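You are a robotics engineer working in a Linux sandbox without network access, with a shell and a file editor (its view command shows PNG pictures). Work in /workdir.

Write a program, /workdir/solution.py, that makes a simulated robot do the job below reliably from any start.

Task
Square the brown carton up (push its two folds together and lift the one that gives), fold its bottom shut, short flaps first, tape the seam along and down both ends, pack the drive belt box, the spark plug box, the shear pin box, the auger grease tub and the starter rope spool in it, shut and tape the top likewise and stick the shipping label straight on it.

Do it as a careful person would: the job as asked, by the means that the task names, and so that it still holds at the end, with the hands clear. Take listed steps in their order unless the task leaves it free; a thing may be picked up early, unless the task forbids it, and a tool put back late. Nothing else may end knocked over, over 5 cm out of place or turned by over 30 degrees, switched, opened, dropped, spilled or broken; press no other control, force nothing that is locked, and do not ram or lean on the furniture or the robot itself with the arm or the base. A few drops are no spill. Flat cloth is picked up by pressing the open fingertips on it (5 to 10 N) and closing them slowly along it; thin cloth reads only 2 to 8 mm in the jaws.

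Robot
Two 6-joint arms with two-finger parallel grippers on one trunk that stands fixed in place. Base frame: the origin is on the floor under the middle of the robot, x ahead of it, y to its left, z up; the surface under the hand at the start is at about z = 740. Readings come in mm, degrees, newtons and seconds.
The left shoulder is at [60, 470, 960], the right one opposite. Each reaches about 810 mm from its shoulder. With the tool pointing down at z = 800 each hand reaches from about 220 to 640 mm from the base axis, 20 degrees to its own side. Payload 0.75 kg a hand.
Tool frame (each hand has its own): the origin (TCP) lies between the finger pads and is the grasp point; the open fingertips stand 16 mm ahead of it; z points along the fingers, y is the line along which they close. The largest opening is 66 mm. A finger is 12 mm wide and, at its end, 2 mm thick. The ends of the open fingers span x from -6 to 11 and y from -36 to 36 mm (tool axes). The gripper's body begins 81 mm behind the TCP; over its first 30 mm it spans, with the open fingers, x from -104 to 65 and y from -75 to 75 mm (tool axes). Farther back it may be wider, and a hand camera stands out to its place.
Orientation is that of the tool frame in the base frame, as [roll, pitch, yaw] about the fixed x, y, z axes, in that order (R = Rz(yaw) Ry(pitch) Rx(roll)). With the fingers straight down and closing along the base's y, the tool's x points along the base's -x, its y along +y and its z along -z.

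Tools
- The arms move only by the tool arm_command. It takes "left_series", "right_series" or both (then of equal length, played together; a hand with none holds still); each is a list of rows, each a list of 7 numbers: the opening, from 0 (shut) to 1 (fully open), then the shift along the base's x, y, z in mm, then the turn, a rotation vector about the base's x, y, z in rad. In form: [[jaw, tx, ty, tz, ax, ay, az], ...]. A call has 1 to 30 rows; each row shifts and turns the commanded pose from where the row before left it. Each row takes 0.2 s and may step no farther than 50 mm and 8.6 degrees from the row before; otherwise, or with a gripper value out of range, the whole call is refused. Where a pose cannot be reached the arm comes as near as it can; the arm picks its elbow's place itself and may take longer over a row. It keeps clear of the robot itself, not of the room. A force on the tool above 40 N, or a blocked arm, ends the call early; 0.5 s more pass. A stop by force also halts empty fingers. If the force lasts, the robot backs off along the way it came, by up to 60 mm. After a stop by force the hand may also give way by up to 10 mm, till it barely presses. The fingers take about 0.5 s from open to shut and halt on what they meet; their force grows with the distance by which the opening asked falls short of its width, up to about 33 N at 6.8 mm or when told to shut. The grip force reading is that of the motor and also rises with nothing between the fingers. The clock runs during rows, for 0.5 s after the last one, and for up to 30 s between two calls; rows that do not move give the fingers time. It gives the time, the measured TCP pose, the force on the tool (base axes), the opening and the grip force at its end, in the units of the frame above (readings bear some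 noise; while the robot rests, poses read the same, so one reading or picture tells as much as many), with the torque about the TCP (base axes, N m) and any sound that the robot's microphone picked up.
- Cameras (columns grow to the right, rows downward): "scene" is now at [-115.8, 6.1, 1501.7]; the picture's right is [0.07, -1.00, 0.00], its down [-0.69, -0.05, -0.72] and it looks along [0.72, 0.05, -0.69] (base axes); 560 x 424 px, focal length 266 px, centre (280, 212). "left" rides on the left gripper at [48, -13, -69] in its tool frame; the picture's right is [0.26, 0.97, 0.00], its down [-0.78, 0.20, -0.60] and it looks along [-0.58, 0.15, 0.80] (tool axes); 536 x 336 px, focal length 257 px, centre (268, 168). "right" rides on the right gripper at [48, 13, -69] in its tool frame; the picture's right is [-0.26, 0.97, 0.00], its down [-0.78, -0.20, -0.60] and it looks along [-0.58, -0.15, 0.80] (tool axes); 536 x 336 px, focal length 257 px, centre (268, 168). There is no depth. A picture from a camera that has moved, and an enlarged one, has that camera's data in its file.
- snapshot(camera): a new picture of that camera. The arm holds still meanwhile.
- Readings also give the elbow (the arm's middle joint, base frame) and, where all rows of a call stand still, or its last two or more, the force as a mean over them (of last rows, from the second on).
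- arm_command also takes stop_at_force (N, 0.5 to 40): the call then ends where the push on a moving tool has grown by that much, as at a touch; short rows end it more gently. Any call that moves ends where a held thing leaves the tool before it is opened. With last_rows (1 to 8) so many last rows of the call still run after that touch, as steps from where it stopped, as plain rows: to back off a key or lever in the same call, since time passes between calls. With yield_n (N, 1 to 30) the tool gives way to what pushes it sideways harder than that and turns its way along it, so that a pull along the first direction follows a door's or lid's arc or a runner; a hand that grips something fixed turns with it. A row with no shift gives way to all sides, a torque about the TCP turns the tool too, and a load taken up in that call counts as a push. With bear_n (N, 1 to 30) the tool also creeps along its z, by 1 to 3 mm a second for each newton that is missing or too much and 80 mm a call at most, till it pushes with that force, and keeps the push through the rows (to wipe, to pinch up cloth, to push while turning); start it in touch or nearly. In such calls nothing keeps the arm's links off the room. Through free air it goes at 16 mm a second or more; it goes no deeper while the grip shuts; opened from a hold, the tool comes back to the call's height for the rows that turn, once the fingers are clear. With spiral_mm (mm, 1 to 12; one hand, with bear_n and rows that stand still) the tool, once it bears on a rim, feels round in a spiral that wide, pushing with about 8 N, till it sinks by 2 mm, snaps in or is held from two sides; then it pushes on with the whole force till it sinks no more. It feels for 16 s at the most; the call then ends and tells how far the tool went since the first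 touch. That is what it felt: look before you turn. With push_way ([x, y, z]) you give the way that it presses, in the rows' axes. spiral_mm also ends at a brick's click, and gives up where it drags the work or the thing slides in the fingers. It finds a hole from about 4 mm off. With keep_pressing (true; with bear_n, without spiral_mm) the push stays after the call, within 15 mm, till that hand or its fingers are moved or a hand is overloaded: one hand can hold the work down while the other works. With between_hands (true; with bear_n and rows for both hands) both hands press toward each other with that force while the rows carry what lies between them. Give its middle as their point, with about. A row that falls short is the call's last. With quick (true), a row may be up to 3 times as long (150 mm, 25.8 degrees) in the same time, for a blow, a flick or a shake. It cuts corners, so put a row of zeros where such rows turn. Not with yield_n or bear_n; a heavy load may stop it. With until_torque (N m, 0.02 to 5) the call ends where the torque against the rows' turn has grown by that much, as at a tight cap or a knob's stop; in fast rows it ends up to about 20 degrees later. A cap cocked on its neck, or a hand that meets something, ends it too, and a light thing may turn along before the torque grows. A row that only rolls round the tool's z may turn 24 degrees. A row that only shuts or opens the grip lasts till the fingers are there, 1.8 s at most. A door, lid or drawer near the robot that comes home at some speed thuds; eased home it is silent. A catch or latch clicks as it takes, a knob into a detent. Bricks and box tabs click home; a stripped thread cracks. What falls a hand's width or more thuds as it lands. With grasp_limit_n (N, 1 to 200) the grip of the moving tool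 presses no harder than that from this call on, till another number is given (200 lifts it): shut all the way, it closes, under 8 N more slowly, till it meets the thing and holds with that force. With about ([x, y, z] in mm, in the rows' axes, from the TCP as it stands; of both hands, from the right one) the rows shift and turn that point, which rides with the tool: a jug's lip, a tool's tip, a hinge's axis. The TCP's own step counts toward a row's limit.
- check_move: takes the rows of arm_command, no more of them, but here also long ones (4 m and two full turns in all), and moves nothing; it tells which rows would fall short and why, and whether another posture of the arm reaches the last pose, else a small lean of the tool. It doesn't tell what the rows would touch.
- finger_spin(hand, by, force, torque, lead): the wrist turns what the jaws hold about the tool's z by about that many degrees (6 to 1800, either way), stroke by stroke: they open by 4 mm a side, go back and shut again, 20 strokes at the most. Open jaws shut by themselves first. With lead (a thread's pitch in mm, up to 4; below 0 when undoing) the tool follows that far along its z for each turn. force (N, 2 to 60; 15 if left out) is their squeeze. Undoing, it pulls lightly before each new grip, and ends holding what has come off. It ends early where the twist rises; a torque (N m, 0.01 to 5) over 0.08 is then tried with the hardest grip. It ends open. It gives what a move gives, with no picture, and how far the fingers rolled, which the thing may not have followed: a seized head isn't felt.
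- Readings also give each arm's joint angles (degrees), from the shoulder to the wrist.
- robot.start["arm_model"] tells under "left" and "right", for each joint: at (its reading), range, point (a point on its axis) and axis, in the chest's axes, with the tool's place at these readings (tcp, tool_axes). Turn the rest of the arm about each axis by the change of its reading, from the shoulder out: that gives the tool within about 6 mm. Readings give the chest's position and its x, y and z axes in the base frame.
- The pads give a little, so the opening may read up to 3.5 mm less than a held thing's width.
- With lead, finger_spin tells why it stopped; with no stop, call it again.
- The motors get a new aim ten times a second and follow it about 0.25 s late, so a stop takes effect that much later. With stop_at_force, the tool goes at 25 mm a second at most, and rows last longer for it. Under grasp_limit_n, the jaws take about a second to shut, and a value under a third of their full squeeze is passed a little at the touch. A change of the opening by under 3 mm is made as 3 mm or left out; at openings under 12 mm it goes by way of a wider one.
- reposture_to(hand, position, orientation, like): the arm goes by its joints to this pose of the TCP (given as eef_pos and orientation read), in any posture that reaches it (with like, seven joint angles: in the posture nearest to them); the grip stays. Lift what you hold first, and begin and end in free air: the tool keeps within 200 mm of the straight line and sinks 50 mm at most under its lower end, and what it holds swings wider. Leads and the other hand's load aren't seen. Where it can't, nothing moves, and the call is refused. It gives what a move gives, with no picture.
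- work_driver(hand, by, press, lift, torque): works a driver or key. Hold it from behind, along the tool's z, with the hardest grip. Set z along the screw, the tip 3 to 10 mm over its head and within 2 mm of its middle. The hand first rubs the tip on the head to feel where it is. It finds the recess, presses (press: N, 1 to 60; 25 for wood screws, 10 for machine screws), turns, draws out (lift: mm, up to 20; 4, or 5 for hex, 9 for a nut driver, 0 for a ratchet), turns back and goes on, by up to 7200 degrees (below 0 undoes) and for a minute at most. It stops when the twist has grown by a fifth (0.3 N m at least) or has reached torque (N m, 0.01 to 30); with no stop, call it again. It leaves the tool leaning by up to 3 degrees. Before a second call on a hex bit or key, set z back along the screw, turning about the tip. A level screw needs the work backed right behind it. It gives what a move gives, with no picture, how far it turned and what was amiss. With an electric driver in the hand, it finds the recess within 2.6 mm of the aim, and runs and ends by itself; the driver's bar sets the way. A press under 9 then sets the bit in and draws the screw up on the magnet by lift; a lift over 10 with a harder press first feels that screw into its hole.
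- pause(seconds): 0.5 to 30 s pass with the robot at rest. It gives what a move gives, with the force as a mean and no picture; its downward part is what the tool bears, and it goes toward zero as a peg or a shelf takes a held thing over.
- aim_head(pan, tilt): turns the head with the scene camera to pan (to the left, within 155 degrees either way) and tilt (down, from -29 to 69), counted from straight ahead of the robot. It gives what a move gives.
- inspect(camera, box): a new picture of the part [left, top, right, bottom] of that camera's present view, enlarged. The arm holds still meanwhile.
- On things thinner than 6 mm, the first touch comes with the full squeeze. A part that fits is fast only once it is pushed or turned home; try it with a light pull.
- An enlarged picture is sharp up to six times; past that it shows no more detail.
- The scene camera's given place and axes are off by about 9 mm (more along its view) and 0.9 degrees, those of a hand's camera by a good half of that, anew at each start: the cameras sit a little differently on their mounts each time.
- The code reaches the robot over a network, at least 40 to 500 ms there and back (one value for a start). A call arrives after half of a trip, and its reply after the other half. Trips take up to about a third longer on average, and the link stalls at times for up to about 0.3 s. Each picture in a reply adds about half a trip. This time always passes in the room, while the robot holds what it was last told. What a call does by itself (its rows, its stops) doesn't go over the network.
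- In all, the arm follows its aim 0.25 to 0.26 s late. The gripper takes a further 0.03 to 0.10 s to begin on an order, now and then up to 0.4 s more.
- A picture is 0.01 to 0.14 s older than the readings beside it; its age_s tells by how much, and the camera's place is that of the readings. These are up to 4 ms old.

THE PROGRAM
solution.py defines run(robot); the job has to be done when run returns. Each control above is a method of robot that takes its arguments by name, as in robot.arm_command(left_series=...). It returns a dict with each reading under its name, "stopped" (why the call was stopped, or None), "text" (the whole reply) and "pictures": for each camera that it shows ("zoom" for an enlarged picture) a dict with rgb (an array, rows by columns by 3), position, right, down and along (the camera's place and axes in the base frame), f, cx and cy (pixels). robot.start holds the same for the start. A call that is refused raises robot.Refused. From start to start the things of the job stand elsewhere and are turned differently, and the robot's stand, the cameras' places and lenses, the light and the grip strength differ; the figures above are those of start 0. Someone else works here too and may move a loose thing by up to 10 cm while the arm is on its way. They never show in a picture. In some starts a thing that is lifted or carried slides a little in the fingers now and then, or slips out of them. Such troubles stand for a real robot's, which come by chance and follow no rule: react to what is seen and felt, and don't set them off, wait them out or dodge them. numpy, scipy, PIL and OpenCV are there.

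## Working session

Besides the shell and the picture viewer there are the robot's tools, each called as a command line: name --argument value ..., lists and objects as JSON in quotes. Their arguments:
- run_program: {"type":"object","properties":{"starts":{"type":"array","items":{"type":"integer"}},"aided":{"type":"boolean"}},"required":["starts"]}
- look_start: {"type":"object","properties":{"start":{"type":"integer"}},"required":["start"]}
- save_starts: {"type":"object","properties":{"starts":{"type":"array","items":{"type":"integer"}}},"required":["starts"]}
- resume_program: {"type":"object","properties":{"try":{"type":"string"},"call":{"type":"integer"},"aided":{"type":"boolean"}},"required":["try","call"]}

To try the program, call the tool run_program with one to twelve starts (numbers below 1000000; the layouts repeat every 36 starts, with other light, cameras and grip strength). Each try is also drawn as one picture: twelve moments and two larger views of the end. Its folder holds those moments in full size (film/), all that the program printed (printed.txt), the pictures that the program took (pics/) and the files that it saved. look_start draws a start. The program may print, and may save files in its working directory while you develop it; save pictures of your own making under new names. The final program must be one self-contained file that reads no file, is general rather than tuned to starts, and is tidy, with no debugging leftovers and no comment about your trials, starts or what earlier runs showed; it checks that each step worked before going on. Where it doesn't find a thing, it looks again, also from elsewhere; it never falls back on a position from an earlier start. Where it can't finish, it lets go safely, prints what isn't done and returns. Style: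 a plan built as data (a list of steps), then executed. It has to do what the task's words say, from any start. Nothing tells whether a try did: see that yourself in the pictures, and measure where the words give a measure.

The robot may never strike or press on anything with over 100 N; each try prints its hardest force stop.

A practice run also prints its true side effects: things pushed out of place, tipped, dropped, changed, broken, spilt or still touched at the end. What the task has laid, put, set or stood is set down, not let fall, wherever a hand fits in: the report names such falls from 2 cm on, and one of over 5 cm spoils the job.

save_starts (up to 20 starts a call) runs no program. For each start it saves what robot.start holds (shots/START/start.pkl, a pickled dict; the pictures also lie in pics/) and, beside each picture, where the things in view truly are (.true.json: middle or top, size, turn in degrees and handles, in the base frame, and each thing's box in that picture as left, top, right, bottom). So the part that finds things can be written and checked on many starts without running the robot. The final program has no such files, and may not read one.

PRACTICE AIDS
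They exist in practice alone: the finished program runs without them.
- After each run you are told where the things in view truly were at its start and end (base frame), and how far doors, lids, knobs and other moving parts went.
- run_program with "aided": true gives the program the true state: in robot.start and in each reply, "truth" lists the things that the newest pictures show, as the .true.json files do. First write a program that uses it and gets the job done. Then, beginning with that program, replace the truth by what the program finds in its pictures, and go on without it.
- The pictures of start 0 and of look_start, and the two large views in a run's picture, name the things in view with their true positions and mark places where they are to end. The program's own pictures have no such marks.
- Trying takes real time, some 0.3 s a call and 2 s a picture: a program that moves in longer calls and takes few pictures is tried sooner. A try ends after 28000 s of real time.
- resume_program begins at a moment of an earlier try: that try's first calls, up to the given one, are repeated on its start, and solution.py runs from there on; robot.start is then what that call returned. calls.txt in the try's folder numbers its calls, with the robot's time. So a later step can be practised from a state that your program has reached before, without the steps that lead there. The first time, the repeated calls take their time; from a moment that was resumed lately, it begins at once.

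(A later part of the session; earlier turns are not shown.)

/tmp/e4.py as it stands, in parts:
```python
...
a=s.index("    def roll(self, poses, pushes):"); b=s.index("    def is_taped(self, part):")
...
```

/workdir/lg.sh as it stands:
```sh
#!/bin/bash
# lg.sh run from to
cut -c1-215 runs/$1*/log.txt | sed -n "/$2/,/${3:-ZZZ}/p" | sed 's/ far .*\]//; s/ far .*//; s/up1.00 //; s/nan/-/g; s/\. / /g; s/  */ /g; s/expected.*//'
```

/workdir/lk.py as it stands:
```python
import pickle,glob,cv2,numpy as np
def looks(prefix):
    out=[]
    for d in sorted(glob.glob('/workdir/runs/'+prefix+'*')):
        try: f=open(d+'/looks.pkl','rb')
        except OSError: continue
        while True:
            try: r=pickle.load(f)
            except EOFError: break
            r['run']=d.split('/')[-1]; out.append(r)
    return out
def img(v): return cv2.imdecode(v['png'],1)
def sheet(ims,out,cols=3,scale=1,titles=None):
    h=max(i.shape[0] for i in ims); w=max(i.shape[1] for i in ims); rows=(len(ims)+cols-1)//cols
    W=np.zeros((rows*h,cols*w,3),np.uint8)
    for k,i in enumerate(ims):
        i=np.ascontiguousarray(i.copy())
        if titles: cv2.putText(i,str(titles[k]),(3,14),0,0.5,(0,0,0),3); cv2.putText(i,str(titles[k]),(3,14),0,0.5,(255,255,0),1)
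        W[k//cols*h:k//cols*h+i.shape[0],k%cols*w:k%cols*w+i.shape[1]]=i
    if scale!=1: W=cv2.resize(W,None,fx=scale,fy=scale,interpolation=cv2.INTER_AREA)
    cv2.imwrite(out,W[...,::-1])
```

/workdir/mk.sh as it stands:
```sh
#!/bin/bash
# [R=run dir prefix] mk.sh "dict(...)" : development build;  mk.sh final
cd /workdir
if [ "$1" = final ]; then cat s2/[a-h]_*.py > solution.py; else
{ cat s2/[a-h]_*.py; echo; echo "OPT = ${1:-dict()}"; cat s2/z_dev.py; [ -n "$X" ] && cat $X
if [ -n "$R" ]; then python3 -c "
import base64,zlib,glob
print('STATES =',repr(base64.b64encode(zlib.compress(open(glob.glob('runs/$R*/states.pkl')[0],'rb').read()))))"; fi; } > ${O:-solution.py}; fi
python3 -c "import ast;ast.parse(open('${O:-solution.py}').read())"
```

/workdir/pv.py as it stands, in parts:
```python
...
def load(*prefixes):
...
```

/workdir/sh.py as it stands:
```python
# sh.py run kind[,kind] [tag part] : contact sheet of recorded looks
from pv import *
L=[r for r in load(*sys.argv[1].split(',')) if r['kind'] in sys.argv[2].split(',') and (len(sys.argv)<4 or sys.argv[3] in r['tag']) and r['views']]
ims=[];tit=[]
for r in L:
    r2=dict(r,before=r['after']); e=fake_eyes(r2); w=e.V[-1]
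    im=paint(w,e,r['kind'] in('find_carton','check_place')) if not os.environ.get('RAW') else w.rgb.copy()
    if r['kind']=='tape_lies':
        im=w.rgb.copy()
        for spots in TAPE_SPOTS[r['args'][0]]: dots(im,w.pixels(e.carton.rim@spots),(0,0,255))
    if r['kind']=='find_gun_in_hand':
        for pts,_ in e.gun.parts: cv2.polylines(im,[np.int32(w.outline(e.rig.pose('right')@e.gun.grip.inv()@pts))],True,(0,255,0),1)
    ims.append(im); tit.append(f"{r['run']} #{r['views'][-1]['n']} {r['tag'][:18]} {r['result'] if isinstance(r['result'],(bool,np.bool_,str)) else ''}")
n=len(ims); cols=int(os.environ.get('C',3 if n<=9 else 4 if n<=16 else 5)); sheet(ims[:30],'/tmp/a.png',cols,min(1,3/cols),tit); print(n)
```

run_program --starts '[37,38,40,42]' --aided true

```text
start 37: the program ran to its end; ended at 673 s after 344 calls; force stops 0; side effects: none; picture: runs/087_start37/film.png
truly, at the start (base frame, mm): brown carton middle [420.0, -30.0, 742.0], turned -90.0 degrees; drive belt box middle [629.0, 228.0, 753.0], turned 94.0 degrees; brown carton inside top [375.0, -30.0, 818.0], turned -90.0 degrees; spark plug box middle [302.0, 290.0, 752.0], turned 116.0 degrees; shear pin box middle [448.0, 153.0, 754.0], turned 47.0 degrees; auger grease tub middle [603.0, 82.0, 758.0], turned -11.0 degrees; starter rope spool middle [474.0, 320.0, 755.0], turned 6.0 degrees; shipping label middle [565.0, -375.0, 815.0], turned -90.0 degrees; brown carton back bottom flap middle [331.0, -180.0, 751.0], turned to 0.0 degrees (shut 90.0, open 0.0); brown carton back wall middle [420.0, -180.0, 751.0], turned to 178.0 degrees (shut 90.0, open 0.0); brown carton front bottom flap middle [331.0, -30.0, 742.0], turned to 0.0 degrees (shut 90.0,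 open 0.0); brown carton left bottom flap middle [335.0, 5.0, 748.0], turned to 0.0 degrees (shut 90.0, open 0.0); brown carton left wall middle [420.0, 5.0, 748.0], turned to 2.0 degrees (shut 90.0, open 0.0); brown carton back top flap middle [509.0, -180.0, 751.0], turned to 0.0 degrees (shut 90.0, open 0.0); brown carton front top flap middle [509.0, -30.0, 742.0], turned to 0.0 degrees (shut 90.0, open 0.0); brown carton left top flap middle [505.0, 5.0, 748.0], turned to 0.0 degrees (shut 90.0, open 0.0)
truly, at the end (base frame, mm): brown carton middle [436.0, -8.0, 866.0], turned 156.0 degrees; drive belt box middle [568.0, 546.0, 753.0], turned -172.0 degrees; brown carton inside top [404.0, -78.0, 911.0], turned 156.0 degrees; spark plug box middle [312.0, 547.0, 752.0], turned -163.0 degrees; shear pin box middle [429.0, 431.0, 754.0], turned -6.0 degrees; auger grease tub middle [320.0, 457.0, 758.0], turned -135.0 degrees; starter rope spool middle [433.0, 550.0, 755.0], turned 38.0 degrees; shipping label middle [565.0, -375.0, 815.0], turned -90.0 degrees; red tape gun middle [423.0, -515.0, 769.0], turned 12.0 degrees; brown carton back wall middle [366.0, -145.0, 866.0], turned to 92.6 degrees (shut 90.0, open 0.0); brown carton back bottom flap middle [382.0, -110.0, 917.0], turned to 89.9 degrees (shut 90.0, open 0.0); label feeder middle [591.0, -375.0, 777.0], turned -90.0 degrees; brown carton left bottom flap middle [469.0, -105.0, 913.0], turned to 90.0 degrees (shut 90.0, open 0.0); brown carton left wall middle [503.0, -123.0, 866.0], turned to 87.4 degrees (shut 90.0, open 0.0); brown carton back top flap middle [366.0, -145.0, 778.0], turned to -0.7 degrees (shut 90.0, open 0.0); brown carton right bottom flap middle [333.0, -47.0, 913.0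], turned to 90.0 degrees (shut 90.0, open 0.0)
truly, parts that move: brown carton back bottom flap turns from 90 (shut) to 0 (open) degrees: 0 at the start, -37.5 to 90.3 on the way, 89.9 at the end; brown carton back wall turns from 90 (shut) to 0 (open) degrees: 178 at the start, 45 to 178 on the way, 92.6 at the end; brown carton front bottom flap turns from 90 (shut) to 0 (open) degrees: 0 at the start, -42.1 to 90.3 on the way, 90.3 at the end; brown carton left bottom flap turns from 90 (shut) to 0 (open) degrees: 0 at the start, 0 to 143.1 on the way, 90 at the end; brown carton left wall turns from 90 (shut) to 0 (open) degrees: 2 at the start, 2 to 135 on the way, 87.4 at the end; brown carton back top flap turns from 90 (shut) to 0 (open) degrees: 0 at the start, -0.9 to 4 on the way, -0.7 at the end; brown carton front top flap turns from 90 (shut) to 0 (open) degrees: 0 at the start, -11.6 to 1.7 on the way, -1.6 at the end; brown carton left top flap turns from 90 (shut) to 0 (open) degrees: 0 at the start, 0 to 0 on the way, 0 at the end
Trouble as I make room for the carton: the jaws have missed the spark plug box.
Trouble as I tape the bottom to the other end: the tape has not taken all along.
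Trouble as I tape the bottom to the other end: the hands cannot get there.
Trouble as I tape the bottom to the other end: the hands cannot get there.
NOT DONE tape the bottom to the other end

start 38: the program ran to its end; ended at 74 s after 46 calls; force stops 0; side effects: none; picture: runs/087_start38/film.png
truly, at the start (base frame, mm): drive belt box middle [479.0, 335.0, 753.0], turned 58.0 degrees; brown carton inside top [239.0, 85.0, 818.0], turned -89.0 degrees; spark plug box middle [261.0, 391.0, 752.0], turned 124.0 degrees; shear pin box middle [369.0, 271.0, 754.0], turned 32.0 degrees; auger grease tub middle [611.0, 334.0, 758.0], turned -3.0 degrees; starter rope spool middle [494.0, 72.0, 755.0], turned -51.0 degrees; shipping label middle [514.0, -250.0, 815.0], turned -78.0 degrees; brown carton back top flap middle [375.0, -63.0, 751.0], turned to 0.0 degrees (shut 90.0, open 0.0); brown carton back wall middle [286.0, -65.0, 751.0], turned to 178.0 degrees (shut 90.0, open 0.0); brown carton front top flap middle [373.0, 87.0, 742.0], turned to 0.0 degrees (shut 90.0, open 0.0); brown carton left top flap middle [368.0, 122.0, 748.0], turned to 0.0 degrees (shut 90.0, open 0.0); brown carton left wall middle [283.0, 120.0, 748.0], turned to 2.0 degrees (shut 90.0, open 0.0); brown carton back bottom flap middle [197.0, -66.0, 751.0], turned to 0.0 degrees (shut 90.0, open 0.0); brown carton left bottom flap middle [198.0, 119.0, 748.0], turned to 0.0 degrees (shut 90.0, open 0.0); label feeder middle [539.0, -244.0, 777.0], turned -78.0 degrees
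truly, at the end (base frame, mm): brown carton middle [284.0, 85.0, 742.0], turned -89.0 degrees; drive belt box middle [479.0, 335.0, 753.0], turned 58.0 degrees; brown carton inside top [239.0, 85.0, 818.0], turned -89.0 degrees; spark plug box middle [261.0, 391.0, 752.0], turned 124.0 degrees; shear pin box middle [369.0, 271.0, 754.0], turned 32.0 degrees; auger grease tub middle [611.0, 334.0, 758.0], turned -3.0 degrees; starter rope spool middle [494.0, 72.0, 755.0], turned -51.0 degrees; shipping label middle [514.0, -250.0, 815.0], turned -78.0 degrees; red tape gun middle [499.0, -438.0, 769.0], turned 16.0 degrees; label feeder middle [539.0, -244.0, 777.0], turned -78.0 degrees; brown carton left top flap middle [368.0, 122.0, 748.0], turned to 0.0 degrees (shut 90.0, open 0.0); brown carton left wall middle [283.0, 120.0, 748.0], turned to 2.0 degrees (shut 90.0, open 0.0)
truly, parts that move: brown carton back top flap turns from 90 (shut) to 0 (open) degrees: 0 at the start, 0 to 0 on the way, 0 at the end; brown carton back wall turns from 90 (shut) to 0 (open) degrees: 178 at the start, 178 to 178 on the way, 178 at the end; brown carton front top flap turns from 90 (shut) to 0 (open) degrees: 0 at the start, 0 to 0 on the way, 0 at the end; brown carton left top flap turns from 90 (shut) to 0 (open) degrees: 0 at the start, 0 to 0 on the way, 0 at the end; brown carton left wall turns from 90 (shut) to 0 (open) degrees: 2 at the start, 2 to 2 on the way, 2 at the end; brown carton back bottom flap turns from 90 (shut) to 0 (open) degrees: 0 at the start, 0 to 0 on the way, 0 at the end; brown carton left bottom flap turns from 90 (shut) to 0 (open) degrees: 0 at the start, 0 to 0 on the way, 0 at the end; brown carton right top flap turns from 90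 (shut) to 0 (open) degrees: -0 at the start, -0 to -0 on the way, -0 at the end
Trouble as I look over the bench: the carton is not to be seen.
Trouble as I look over the bench: the carton is not to be seen.
Trouble as I look over the bench: the carton is not to be seen.
NOT DONE look over the bench

start 40: the program ran to its end; ended at 79 s after 47 calls; force stops 0; side effects: none; picture: runs/087_start40/film.png
truly, at the start (base frame, mm): drive belt box middle [598.0, 80.0, 753.0], turned 106.0 degrees; brown carton inside top [260.0, -76.0, 818.0], turned -90.0 degrees; spark plug box middle [296.0, 107.0, 752.0], turned 86.0 degrees; shear pin box middle [365.0, 388.0, 754.0], turned 153.0 degrees; auger grease tub middle [277.0, 198.0, 758.0], turned -98.0 degrees; starter rope spool middle [487.0, 181.0, 755.0], turned -157.0 degrees; shipping label middle [609.0, -373.0, 815.0], turned -105.0 degrees; brown carton left wall middle [304.0, -41.0, 748.0], turned to 2.0 degrees (shut 90.0, open 0.0); brown carton left top flap middle [389.0, -41.0, 748.0], turned to 0.0 degrees (shut 90.0, open 0.0); brown carton front top flap middle [393.0, -76.0, 742.0], turned to 0.0 degrees (shut 90.0, open 0.0); brown carton back wall middle [305.0, -226.0, 751.0], turned to 178.0 degrees (shut 90.0, open 0.0); brown carton left bottom flap middle [219.0, -41.0, 748.0], turned to 0.0 degrees (shut 90.0, open 0.0); brown carton back top flap middle [394.0, -226.0, 751.0], turned to 0.0 degrees (shut 90.0, open 0.0); brown carton back bottom flap middle [216.0, -226.0, 751.0], turned to 0.0 degrees (shut 90.0, open 0.0)
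truly, at the end (base frame, mm): brown carton middle [304.0, -76.0, 742.0], turned -90.0 degrees; drive belt box middle [598.0, 80.0, 753.0], turned 106.0 degrees; brown carton inside top [260.0, -76.0, 818.0], turned -90.0 degrees; spark plug box middle [296.0, 107.0, 752.0], turned 86.0 degrees; shear pin box middle [365.0, 388.0, 754.0], turned 153.0 degrees; auger grease tub middle [277.0, 198.0, 758.0], turned -98.0 degrees; starter rope spool middle [487.0, 181.0, 755.0], turned -157.0 degrees; shipping label middle [609.0, -373.0, 815.0], turned -105.0 degrees; red tape gun middle [374.0, -477.0, 769.0], turned 1.0 degrees; brown carton right top flap middle [390.0, -261.0, 744.0], turned to -0.0 degrees (shut 90.0, open 0.0); brown carton back top flap middle [394.0, -226.0, 751.0], turned to 0.0 degrees (shut 90.0, open 0.0); brown carton back wall middle [305.0, -226.0, 751.0], turned to 178.0 degrees (shut 90.0, open 0.0); label feeder middle [634.0, -380.0, 777.0], turned -105.0 degrees; brown carton back bottom flap middle [216.0, -226.0, 751.0], turned to 0.0 degrees (shut 90.0, open 0.0)
truly, parts that move: brown carton left wall turns from 90 (shut) to 0 (open) degrees: 2 at the start, 2 to 2 on the way, 2 at the end; brown carton left top flap turns from 90 (shut) to 0 (open) degrees: 0 at the start, 0 to 0 on the way, 0 at the end; brown carton front top flap turns from 90 (shut) to 0 (open) degrees: 0 at the start, 0 to 0 on the way, 0 at the end; brown carton back wall turns from 90 (shut) to 0 (open) degrees: 178 at the start, 178 to 178 on the way, 178 at the end; brown carton left bottom flap turns from 90 (shut) to 0 (open) degrees: 0 at the start, 0 to 0 on the way, 0 at the end; brown carton back top flap turns from 90 (shut) to 0 (open)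 degrees: 0 at the start, 0 to 0 on the way, 0 at the end; brown carton back bottom flap turns from 90 (shut) to 0 (open) degrees: 0 at the start, 0 to 0 on the way, 0 at the end; brown carton front bottom flap turns from 90 (shut) to 0 (open) degrees: 0 at the start, 0 to 0 on the way, 0 at the end
Trouble as I look over the bench: the carton is not to be seen.
Trouble as I look over the bench: the carton is not to be seen.
Trouble as I look over the bench: the carton is not to be seen.
NOT DONE look over the bench

start 42: the program ran to its end; ended at 1178 s after 618 calls; force stops 0; side effects: none; picture: runs/087_start42/film.png
truly, at the start (base frame, mm): brown carton middle [370.0, 20.0, 742.0], turned -90.0 degrees; drive belt box middle [566.0, 201.0, 753.0], turned -13.0 degrees; brown carton inside top [325.0, 20.0, 818.0], turned -90.0 degrees; spark plug box middle [455.0, 364.0, 752.0], turned -70.0 degrees; shear pin box middle [335.0, 215.0, 754.0], turned -98.0 degrees; auger grease tub middle [568.0, 305.0, 758.0], turned -45.0 degrees; starter rope spool middle [384.0, 391.0, 755.0], turned -14.0 degrees; shipping label middle [515.0, -325.0, 815.0], turned -90.0 degrees; brown carton back bottom flap middle [281.0, -130.0, 751.0], turned to 0.0 degrees (shut 90.0, open 0.0); brown carton front bottom flap middle [281.0, 20.0, 742.0], turned to 0.0 degrees (shut 90.0, open 0.0); brown carton left bottom flap middle [285.0, 55.0, 748.0], turned to 0.0 degrees (shut 90.0, open 0.0); brown carton back wall middle [370.0, -130.0, 751.0], turned to 178.0 degrees (shut 90.0, open 0.0); brown carton left wall middle [370.0, 55.0, 748.0], turned to 2.0 degrees (shut 90.0, open 0.0); brown carton back top flap middle [459.0, -130.0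, 751.0], turned to 0.0 degrees (shut 90.0, open 0.0); brown carton front top flap middle [459.0, 20.0, 742.0], turned to 0.0 degrees (shut 90.0, open 0.0); brown carton left top flap middle [455.0, 55.0, 748.0], turned to 0.0 degrees (shut 90.0, open 0.0)
truly, at the end (base frame, mm): brown carton middle [353.0, -135.0, 792.0], turned 152.0 degrees; starter rope spool middle [306.0, -62.0, 762.0], turned -24.0 degrees; shipping label middle [401.0, -41.0, 845.0], turned -119.0 degrees; red tape gun middle [381.0, -467.0, 769.0], turned 10.0 degrees; label feeder middle [541.0, -325.0, 777.0], turned -90.0 degrees; brown carton front top flap middle [371.0, -102.0, 843.0], turned to 90.1 degrees (shut 90.0, open 0.0); brown carton left top flap middle [453.0, -102.0, 839.0], turned to 90.0 degrees (shut 90.0, open 0.0); brown carton left wall middle [487.0, -119.0, 792.0], turned to 88.7 degrees (shut 90.0, open 0.0)
truly, parts that move: brown carton back bottom flap turns from 90 (shut) to 0 (open) degrees: 0 at the start, -39.8 to 90.3 on the way, 90 at the end; brown carton front bottom flap turns from 90 (shut) to 0 (open) degrees: 0 at the start, -40.8 to 90.4 on the way, 90 at the end; brown carton left bottom flap turns from 90 (shut) to 0 (open) degrees: 0 at the start, 0 to 140 on the way, 89.7 at the end; brown carton back wall turns from 90 (shut) to 0 (open) degrees: 178 at the start, 45 to 178 on the way, 91.3 at the end; brown carton left wall turns from 90 (shut) to 0 (open) degrees: 2 at the start, 2 to 135 on the way, 88.7 at the end; brown carton back top flap turns from 90 (shut) to 0 (open) degrees: 0 at the start, -36 to 90.3 on the way, 90.3 at the end; brown carton front top flap turns from 90 (shut) to 0 (open) degrees: 0 at the start, -41.4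 to 90.3 on the way, 90.1 at the end; brown carton left top flap turns from 90 (shut) to 0 (open) degrees: 0 at the start, 0 to 141.7 on the way, 90 at the end
Trouble as I tape the bottom to the other end: the tape has not taken all along.
ALL DONE
```

```bash
cd /workdir && cat runs/087_start38/log.txt | cut -c1-220 | tail -14; cat runs/087_start40/log.txt | cut -c1-220 | tail -8; RAW=1 python3 - <<'E'
from pv import *
L=[r for r in load('087_start38','087_start40') if r['kind']=='find_everything']
ims=[];tit=[]
for r in (L[0],L[3]):
    for v in r['views'][:4]: ims.append(img(v)); tit.append(r['run']+' '+v['cam'])
sheet(ims,'/tmp/a.png',4,0.8,tit)
E
```

```text
  #36 |l 358 444 1022 e 2 0 -2 F 4 -1 1 w66 |r 356 -445 1024 e 0 -1 0 F 4 2 1 w66 || 286 10 746 m91 t2 up-0.00 fl [nan nan nan nan] far [ 0. nan nan nan] 
   calibrate #37 20.3s  [array([-0.4, -0.4,  0.7, -0.5,  0.1,  0.6]), array([ 0.6,  0.1, -0.3, -0.1, -1.2,  0. ])] [-0.4 -4.3 12.5  0.  -0.1 -0.2] wood [array([524.,  11.,  26.], dtype=float32), array([523.,  12.,  26.],
== 1 look over the bench #37 t64 real 101
   find_carton #40 2.4s STUCK q 0.29 none | expected none | true 286 10 746 m91 t2 up0.00 fl [nan nan nan nan]
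   find_everything #40 2.6s STUCK leaflet 665 146 740 -1 true [758.0, 136.0, 873.0]
PRINT Trouble as I look over the bench: the carton is not to be seen.
   find_carton #43 2.6s STUCK q 0.29 none | expected none | true 286 10 746 m91 t2 up0.00 fl [nan nan nan nan]
   find_everything #43 2.9s STUCK leaflet 665 146 740 -1 true [758.0, 136.0, 873.0]
PRINT Trouble as I look over the bench: the carton is not to be seen.
   find_carton #46 2.3s STUCK q 0.28 none | expected none | true 286 10 746 m91 t2 up0.00 fl [nan nan nan nan]
   find_everything #46 2.5s STUCK leaflet 665 146 740 -1 true [758.0, 136.0, 873.0]
PRINT Trouble as I look over the bench: the carton is not to be seen.
PRINT NOT DONE look over the bench
end #46 t64 real 121
   find_carton #44 2.3s STUCK q 0.35 none | expected none | true 305 -151 747 m90 t2 up0.00 fl [nan nan nan  0.]
   find_everything #44 2.5s STUCK leaflet 671 -56 740 1 true [759.0, -56.0, 873.0]
PRINT Trouble as I look over the bench: the carton is not to be seen.
   find_carton #47 2.1s STUCK q 0.34 none | expected none | true 305 -151 747 m90 t2 up0.00 fl [nan nan nan  0.]
   find_everything #47 2.4s STUCK leaflet 671 -56 740 1 true [759.0, -56.0, 873.0]
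PRINT Trouble as I look over the bench: the carton is not to be seen.
PRINT NOT DONE look over the bench
end #47 t74 real 125
```

View /tmp/a.png

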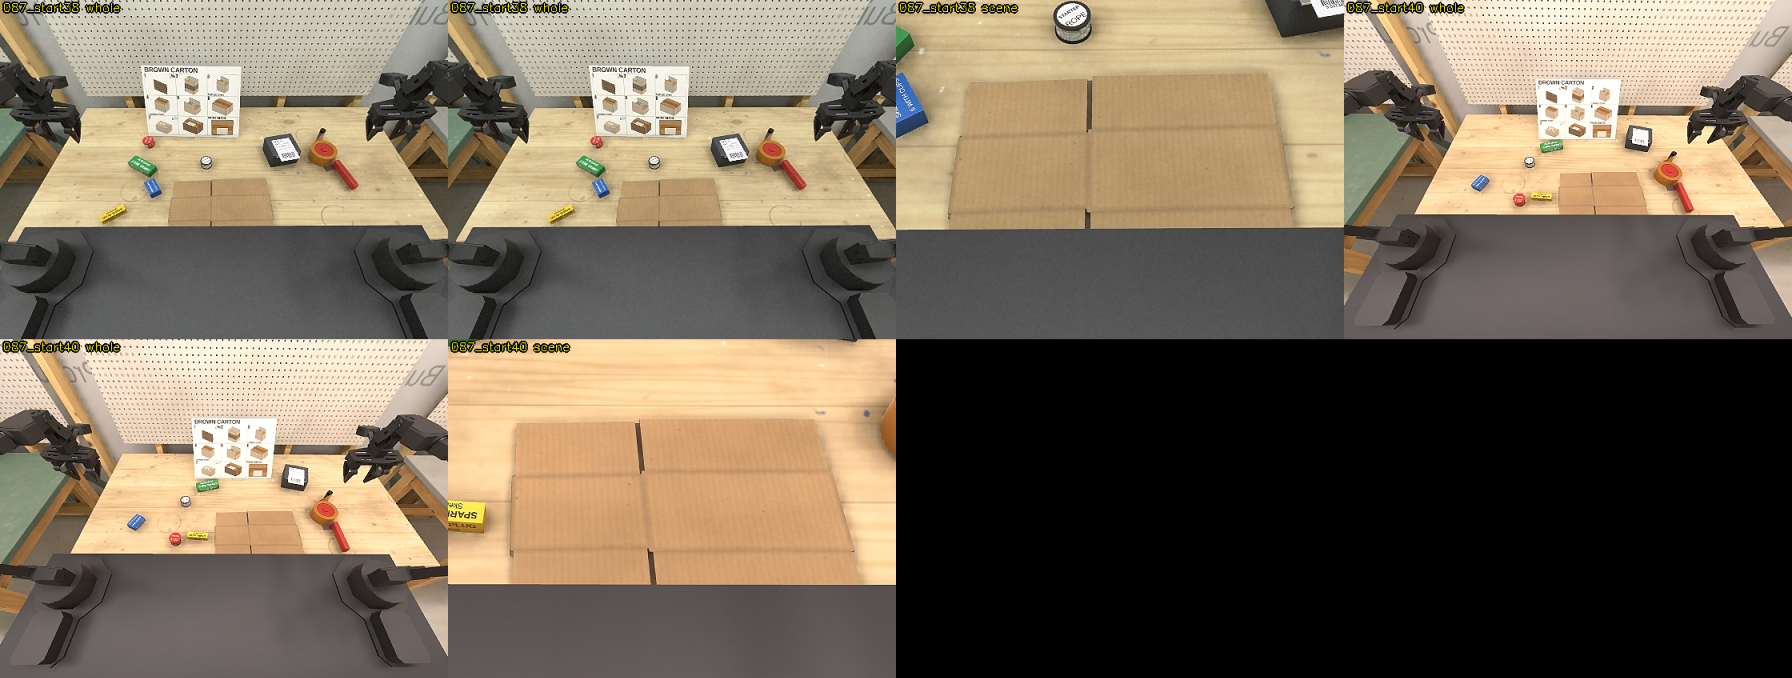

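```bash
cd /workdir && python3 sh.py 087_start37,087_start42 tape_lies; ./lg.sh 087_start37 "== 12" | head -100
```

```text
7
== 12 take the tape gun #237 t461 real 663
 find #238 0.2s q 0.90 tape gun 570 -535 769 12 err -2 6 0 2 
 #239 |r 372 -543 835 e 1 0 2 F 1 0 3 w50 || 352 97 917 m133 t87 fl [- 49 89 49.] 
 check_place #240 0.1s Gun tape gun 570 -535 769 12 err -2 6 0 2 
 #241 |r 371 -544 754 e 0 -1 1 F 1 0 2 w50 
 #242 |r 371 -542 752 e 0 1 -1 F 0 0 2 w50 
 #243 |r 372 -542 753 e 1 1 0 F -2 1 0 w50 
 #244 |r 372 -542 753 e 0 -1 0 F 0 0 0 w22 
 #245 |r 439 -529 989 e 1 0 1 F 0 0 -7 w22 
 #246 |r 450 -435 1096 e -1 0 -1 F 6 -1 -1 w22 
 #248 |r 360 -446 1028 e 4 -2 4 F -4 1 -7 w22 
 find_gun_in_hand #249 0.1s [-195 33.5 -2.7] droop 6 roller err -1 0 -1
== 13 tape the bottom from one end #249 t488 real 702
 find_gun_in_hand #250 0.2s [-195 33.5 -2.7] droop 6 roller err -1 0 0
 #251 |l 316 128 989 e -3 -2 -12 F -2 3 -1 w66 || 352 97 917 m133 t87 fl [- 49 89 49.] 
 #252 |l 319 129 1004 e 0 0 3 F -1 -1 -1 w66 
 check_place #253 0.3s Carton 
 #254 |l 324 126 933 e 4 -3 13 F -1 0 12 w66 || 351 97 917 m133 t87 fl [89 78 89 77.] 
 #255 |l 324 128 923 e 0 1 -10 F 3 -6 14 w65 || 351 97 917 m133 t87 fl [90 90 90 90.] 
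 #256 |l 324 128 922 e 0 2 -11 F 6 -8 25 w65 || 351 98 917 m133 t87 fl [90 90 90 90.] 
 #257 |r 481 -431 1022 e -5 1 -2 F 6 1 -4 w22 || 352 98 917 m133 t87 fl [90 90 90 90.] 
 #259 |r 600 -141 1024 e 0 3 1 F -6 -3 -3 w22 
 #260 |r 602 -146 1023 e 2 -2 0 F -4 -1 -3 w22 
 find_gun_in_hand #261 0.2s [-197.6 33.5 -7.2] droop 9 roller err 2 6 -1
 #262 |r 604 -142 1025 e 0 0 1 F -7 -3 -4 w22 || 351 97 917 m133 t87 fl [- 90 90 90.] 
 #263 |r 590 -127 949 e -1 0 0 F 0 1 -2 w22 
 #264 |r 576 -112 951 e -4 3 1 F 11 -3 -7 w22 rip
 #265 |r 577 -107 961 e -5 7 -2 F 4 -5 -9 w22 
 #266 |r 577 -105 984 e -5 9 -2 F 4 -5 -9 w22 || 351 98 917 m133 t87 fl [- 90 90 90.] rip
 #267 |r 572 -105 1035 e 1 2 1 F 1 0 -8 w22 
 #268 |r 537 -68 1078 e 1 0 -1 F 1 1 -7 w22 
 #269 |r 530 -65 1054 e -2 -1 -14 F 1 -1 5 w22 rip
 #270 |r 484 -10 1082 e -3 1 -9 F 1 0 -4 w22 rip, rip
 #271 |r 441 38 1094 e -2 0 -9 F -3 -6 2 w22 rip, rip
 #272 |r 465 9 1133 e 1 -2 2 F 2 2 -4 w22 
 #273 |r 517 -48 1134 e 0 -1 -3 F 0 -2 -5 w22 snap
 #274 |r 534 -424 1162 e -2 4 -1 F 6 0 -3 w22 
 #276 |r 360 -444 1025 e 4 0 1 F 1 0 -8 w22 
 #277 |l 318 130 992 e -2 1 -10 F 1 0 -4 w66 || 348 101 917 m134 t87 fl [- 90 90 90.] 
 #278 |l 357 444 1027 e 0 0 3 F 0 0 -4 w66 || 348 102 917 m133 t87 fl [- 90 90 90.] 
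 find_carton #279 1.2s q 0.65 346 101 916 m133 t88 fl [90 86 90 86.] | 
 tape_lies #280 0.1s True
== 14 slide the carton into reach to finish taping its bottom #280 t545 real 812
 #281 |l 328 260 899 e 0 2 -2 F 1 0 2 w66 || 348 102 917 m133 t87 fl [90 90 - 90.] 
 #282 |l 327 258 900 e -1 0 -2 F 6 0 -2 w66 
 check_place #283 0.2s Carton 
 #284 |l 326 227 853 e -1 -1 2 F -4 2 2 w66 
 #285 |l 336 26 850 e 0 2 -2 F -3 5 2 w66 || 395 -66 917 m153 t87 fl [90 90 - 90.] 
 #286 |l 320 74 901 e 3 -2 0 F 4 -3 -2 w66 
 #287 |l 358 445 1025 e 1 1 1 F 0 0 -4 w66 || 395 -66 917 m153 t87 fl [90 90 90 -] 
 find_carton #288 0.5s q 0.65 393 -66 916 m153 t87 fl [90 90 90 90.] | 
== 15 tape the bottom to the other end #288 t566 real 857
 find_gun_in_hand #289 0.1s [-194.6 33.5 -2.7] droop 8 roller err 0 0 -4
 #290 |l 438 5 995 e -2 -2 2 F -5 5 -1 w0 || 395 -66 917 m153 t87 fl [- 90 90 90.] 
 #291 |l 440 8 989 e 0 2 -4 F 0 0 2 w0 
 #292 |l 441 6 995 e 1 -1 2 F -6 4 -1 w0 
 check_place #293 0.2s Carton 
 #294 |l 444 -32 925 e -1 0 5 F 1 -1 5 w0 || 395 -66 917 m153 t87 fl [90 90 90 90.] 
 #295 |l 442 -32 925 e -2 -1 0 F 1 -1 21 w0 
 #296 |l 442 -32 924 e -2 -1 -1 F 1 0 30 w0 
 #297 |r 481 -432 1014 e -4 1 -10 F 2 0 -2 w22 
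 #299 |r 467 -80 1179 e 2 0 -1 F -6 -3 -6 w22 
 find_gun_in_hand #300 0.1s [-209.2 33.5 -6.4] droop 11 roller err 1 9 -15
 #301 |r 467 -76 1196 e 1 1 1 F -1 -1 -7 w22 || 395 -66 917 m153 t87 fl [- 90 90 90.] 
 #302 |r 467 -76 1139 e 1 1 -4 F 2 0 -2 w22 
 #303 |r 459 -72 1123 e -3 3 -15 F 3 1 4 w22 rip
 #304 |r 388 -33 1124 e -3 2 -15 F 4 4 -1 w22 
 #305 |r 305 11 1117 e -5 2 -15 F 2 0 2 w22 snap, rip
 #306 |r 221 57 1097 e -7 3 -16 F 0 -6 -3 w22 rip
 #307 |r 209 55 1133 e -4 2 1 F 0 1 -7 w22 
 #308 |r 153 85 1102 e 1 0 2 F 0 -6 -6 w22 
 #309 |r 133 93 1039 e 0 -2 -2 F 1 1 -2 w22 
 #310 |r 165 85 1043 e 19 -4 2 F -4 9 -4 w22 || 395 -67 917 m153 t87 fl [- 90 90 90.] rip
 #311 |r 158 89 1032 e 12 -1 20 F -10 9 12 w22 
 #312 |r 152 86 990 e 8 1 14 F -9 9 10 w24 || 397 -86 916 m155 t88 fl [- 90 90 90.] 
 #313 |r 146 90 1025 e 1 1 0 F 0 0 -8 w22 || 397 -86 916 m155 t88 fl [- 90 90 90.] 
 #314 |r 179 71 1099 e 0 0 1 F -1 0 -8 w22 
 #315 |r 209 56 1162 e 1 0 -1 F -1 1 -7 w22 
 #316 |r 255 32 1210 e 0 0 2 F 0 1 -7 w22 snap
 #317 |r 536 -430 1161 e 1 -1 -1 F 7 0 -4 w22 || 397 -86 916 m155 t87 fl [- 90 90 90.] 
 #319 |r 358 -442 1018 e 1 2 -6 F -1 0 -7 w22 
 #320 |l 441 9 990 e 1 3 -4 F 4 -4 -1 w0 || 401 -77 917 m156 t87 fl [- 90 90 90.] 
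 #321 |l 357 440 1022 e 1 -4 -2 F 4 -1 1 w0 || 401 -77 917 m156 t87 fl [- 90 90 90.] 
 find_carton #322 0.5s q 0.61 399 -77 916 m156 t88 fl [90 90 90 90.] | 
 tape_lies #323 0.0s False
PRINT Trouble as I tape the bottom to the other end: the tape has not taken all along.
 find_carton #324 0.5s q 0.61 399 -77 916 m156 t88 fl [90 90 90 90.] | 
 find #327 0.5s q 0.18 0.14 1.01 label 563 -375 815 0 err -2 0 0 0 
 find #327 0.0s q 0.94 -1.00 -1.00 drive belt box 566 545 753 8 err -2 -1 0 0 
 find #327 0.0s q 0.83 -1.00 -1.00 spark plug box 310 546 752 18 err -2 -1 0 1 
 find #327 0.0s q 0.86 -1.00 -1.00 shear pin box 427 430 754 -5 err -2 -1 0 1 
 find #327 0.0s q 0.75 -1.00 -1.00 auger grease tub 317 455 758 0 err -3 -2 0 0 
 find #327 0.1s q 0.86 -1.00 -1.00 starter rope spool 427 545 755 0 err -6 -5 0 0 
 find_gun_in_hand #328 0.2s [-194.2 33.5 -2.7] droop 5 roller err -1 0 -3
PRINT Trouble as I tape the bottom to the other end: the hands cannot get there.
 find_carton #329 0.4s q 0.61 399 -77 916 m156 t88 fl [90 90 90 90.] | 
 find #332 0.6s q 0.18 0.13 1.01 label 563 -375 815 0 err -2 0 0 0 
 find #332 0.0s q 0.94 -1.00 -1.00 drive belt box 566 545 753 9 err -2 -1 0 1 
 find #332 0.0s q 0.83 -1.00 -1.00 spark plug box 311 546 752 18 err -1 -1 0 1 
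 find #332 0.1s q 0.86 -1.00 -1.00 shear pin box 427 430 754 -5 err -2 -1 0 1 
```

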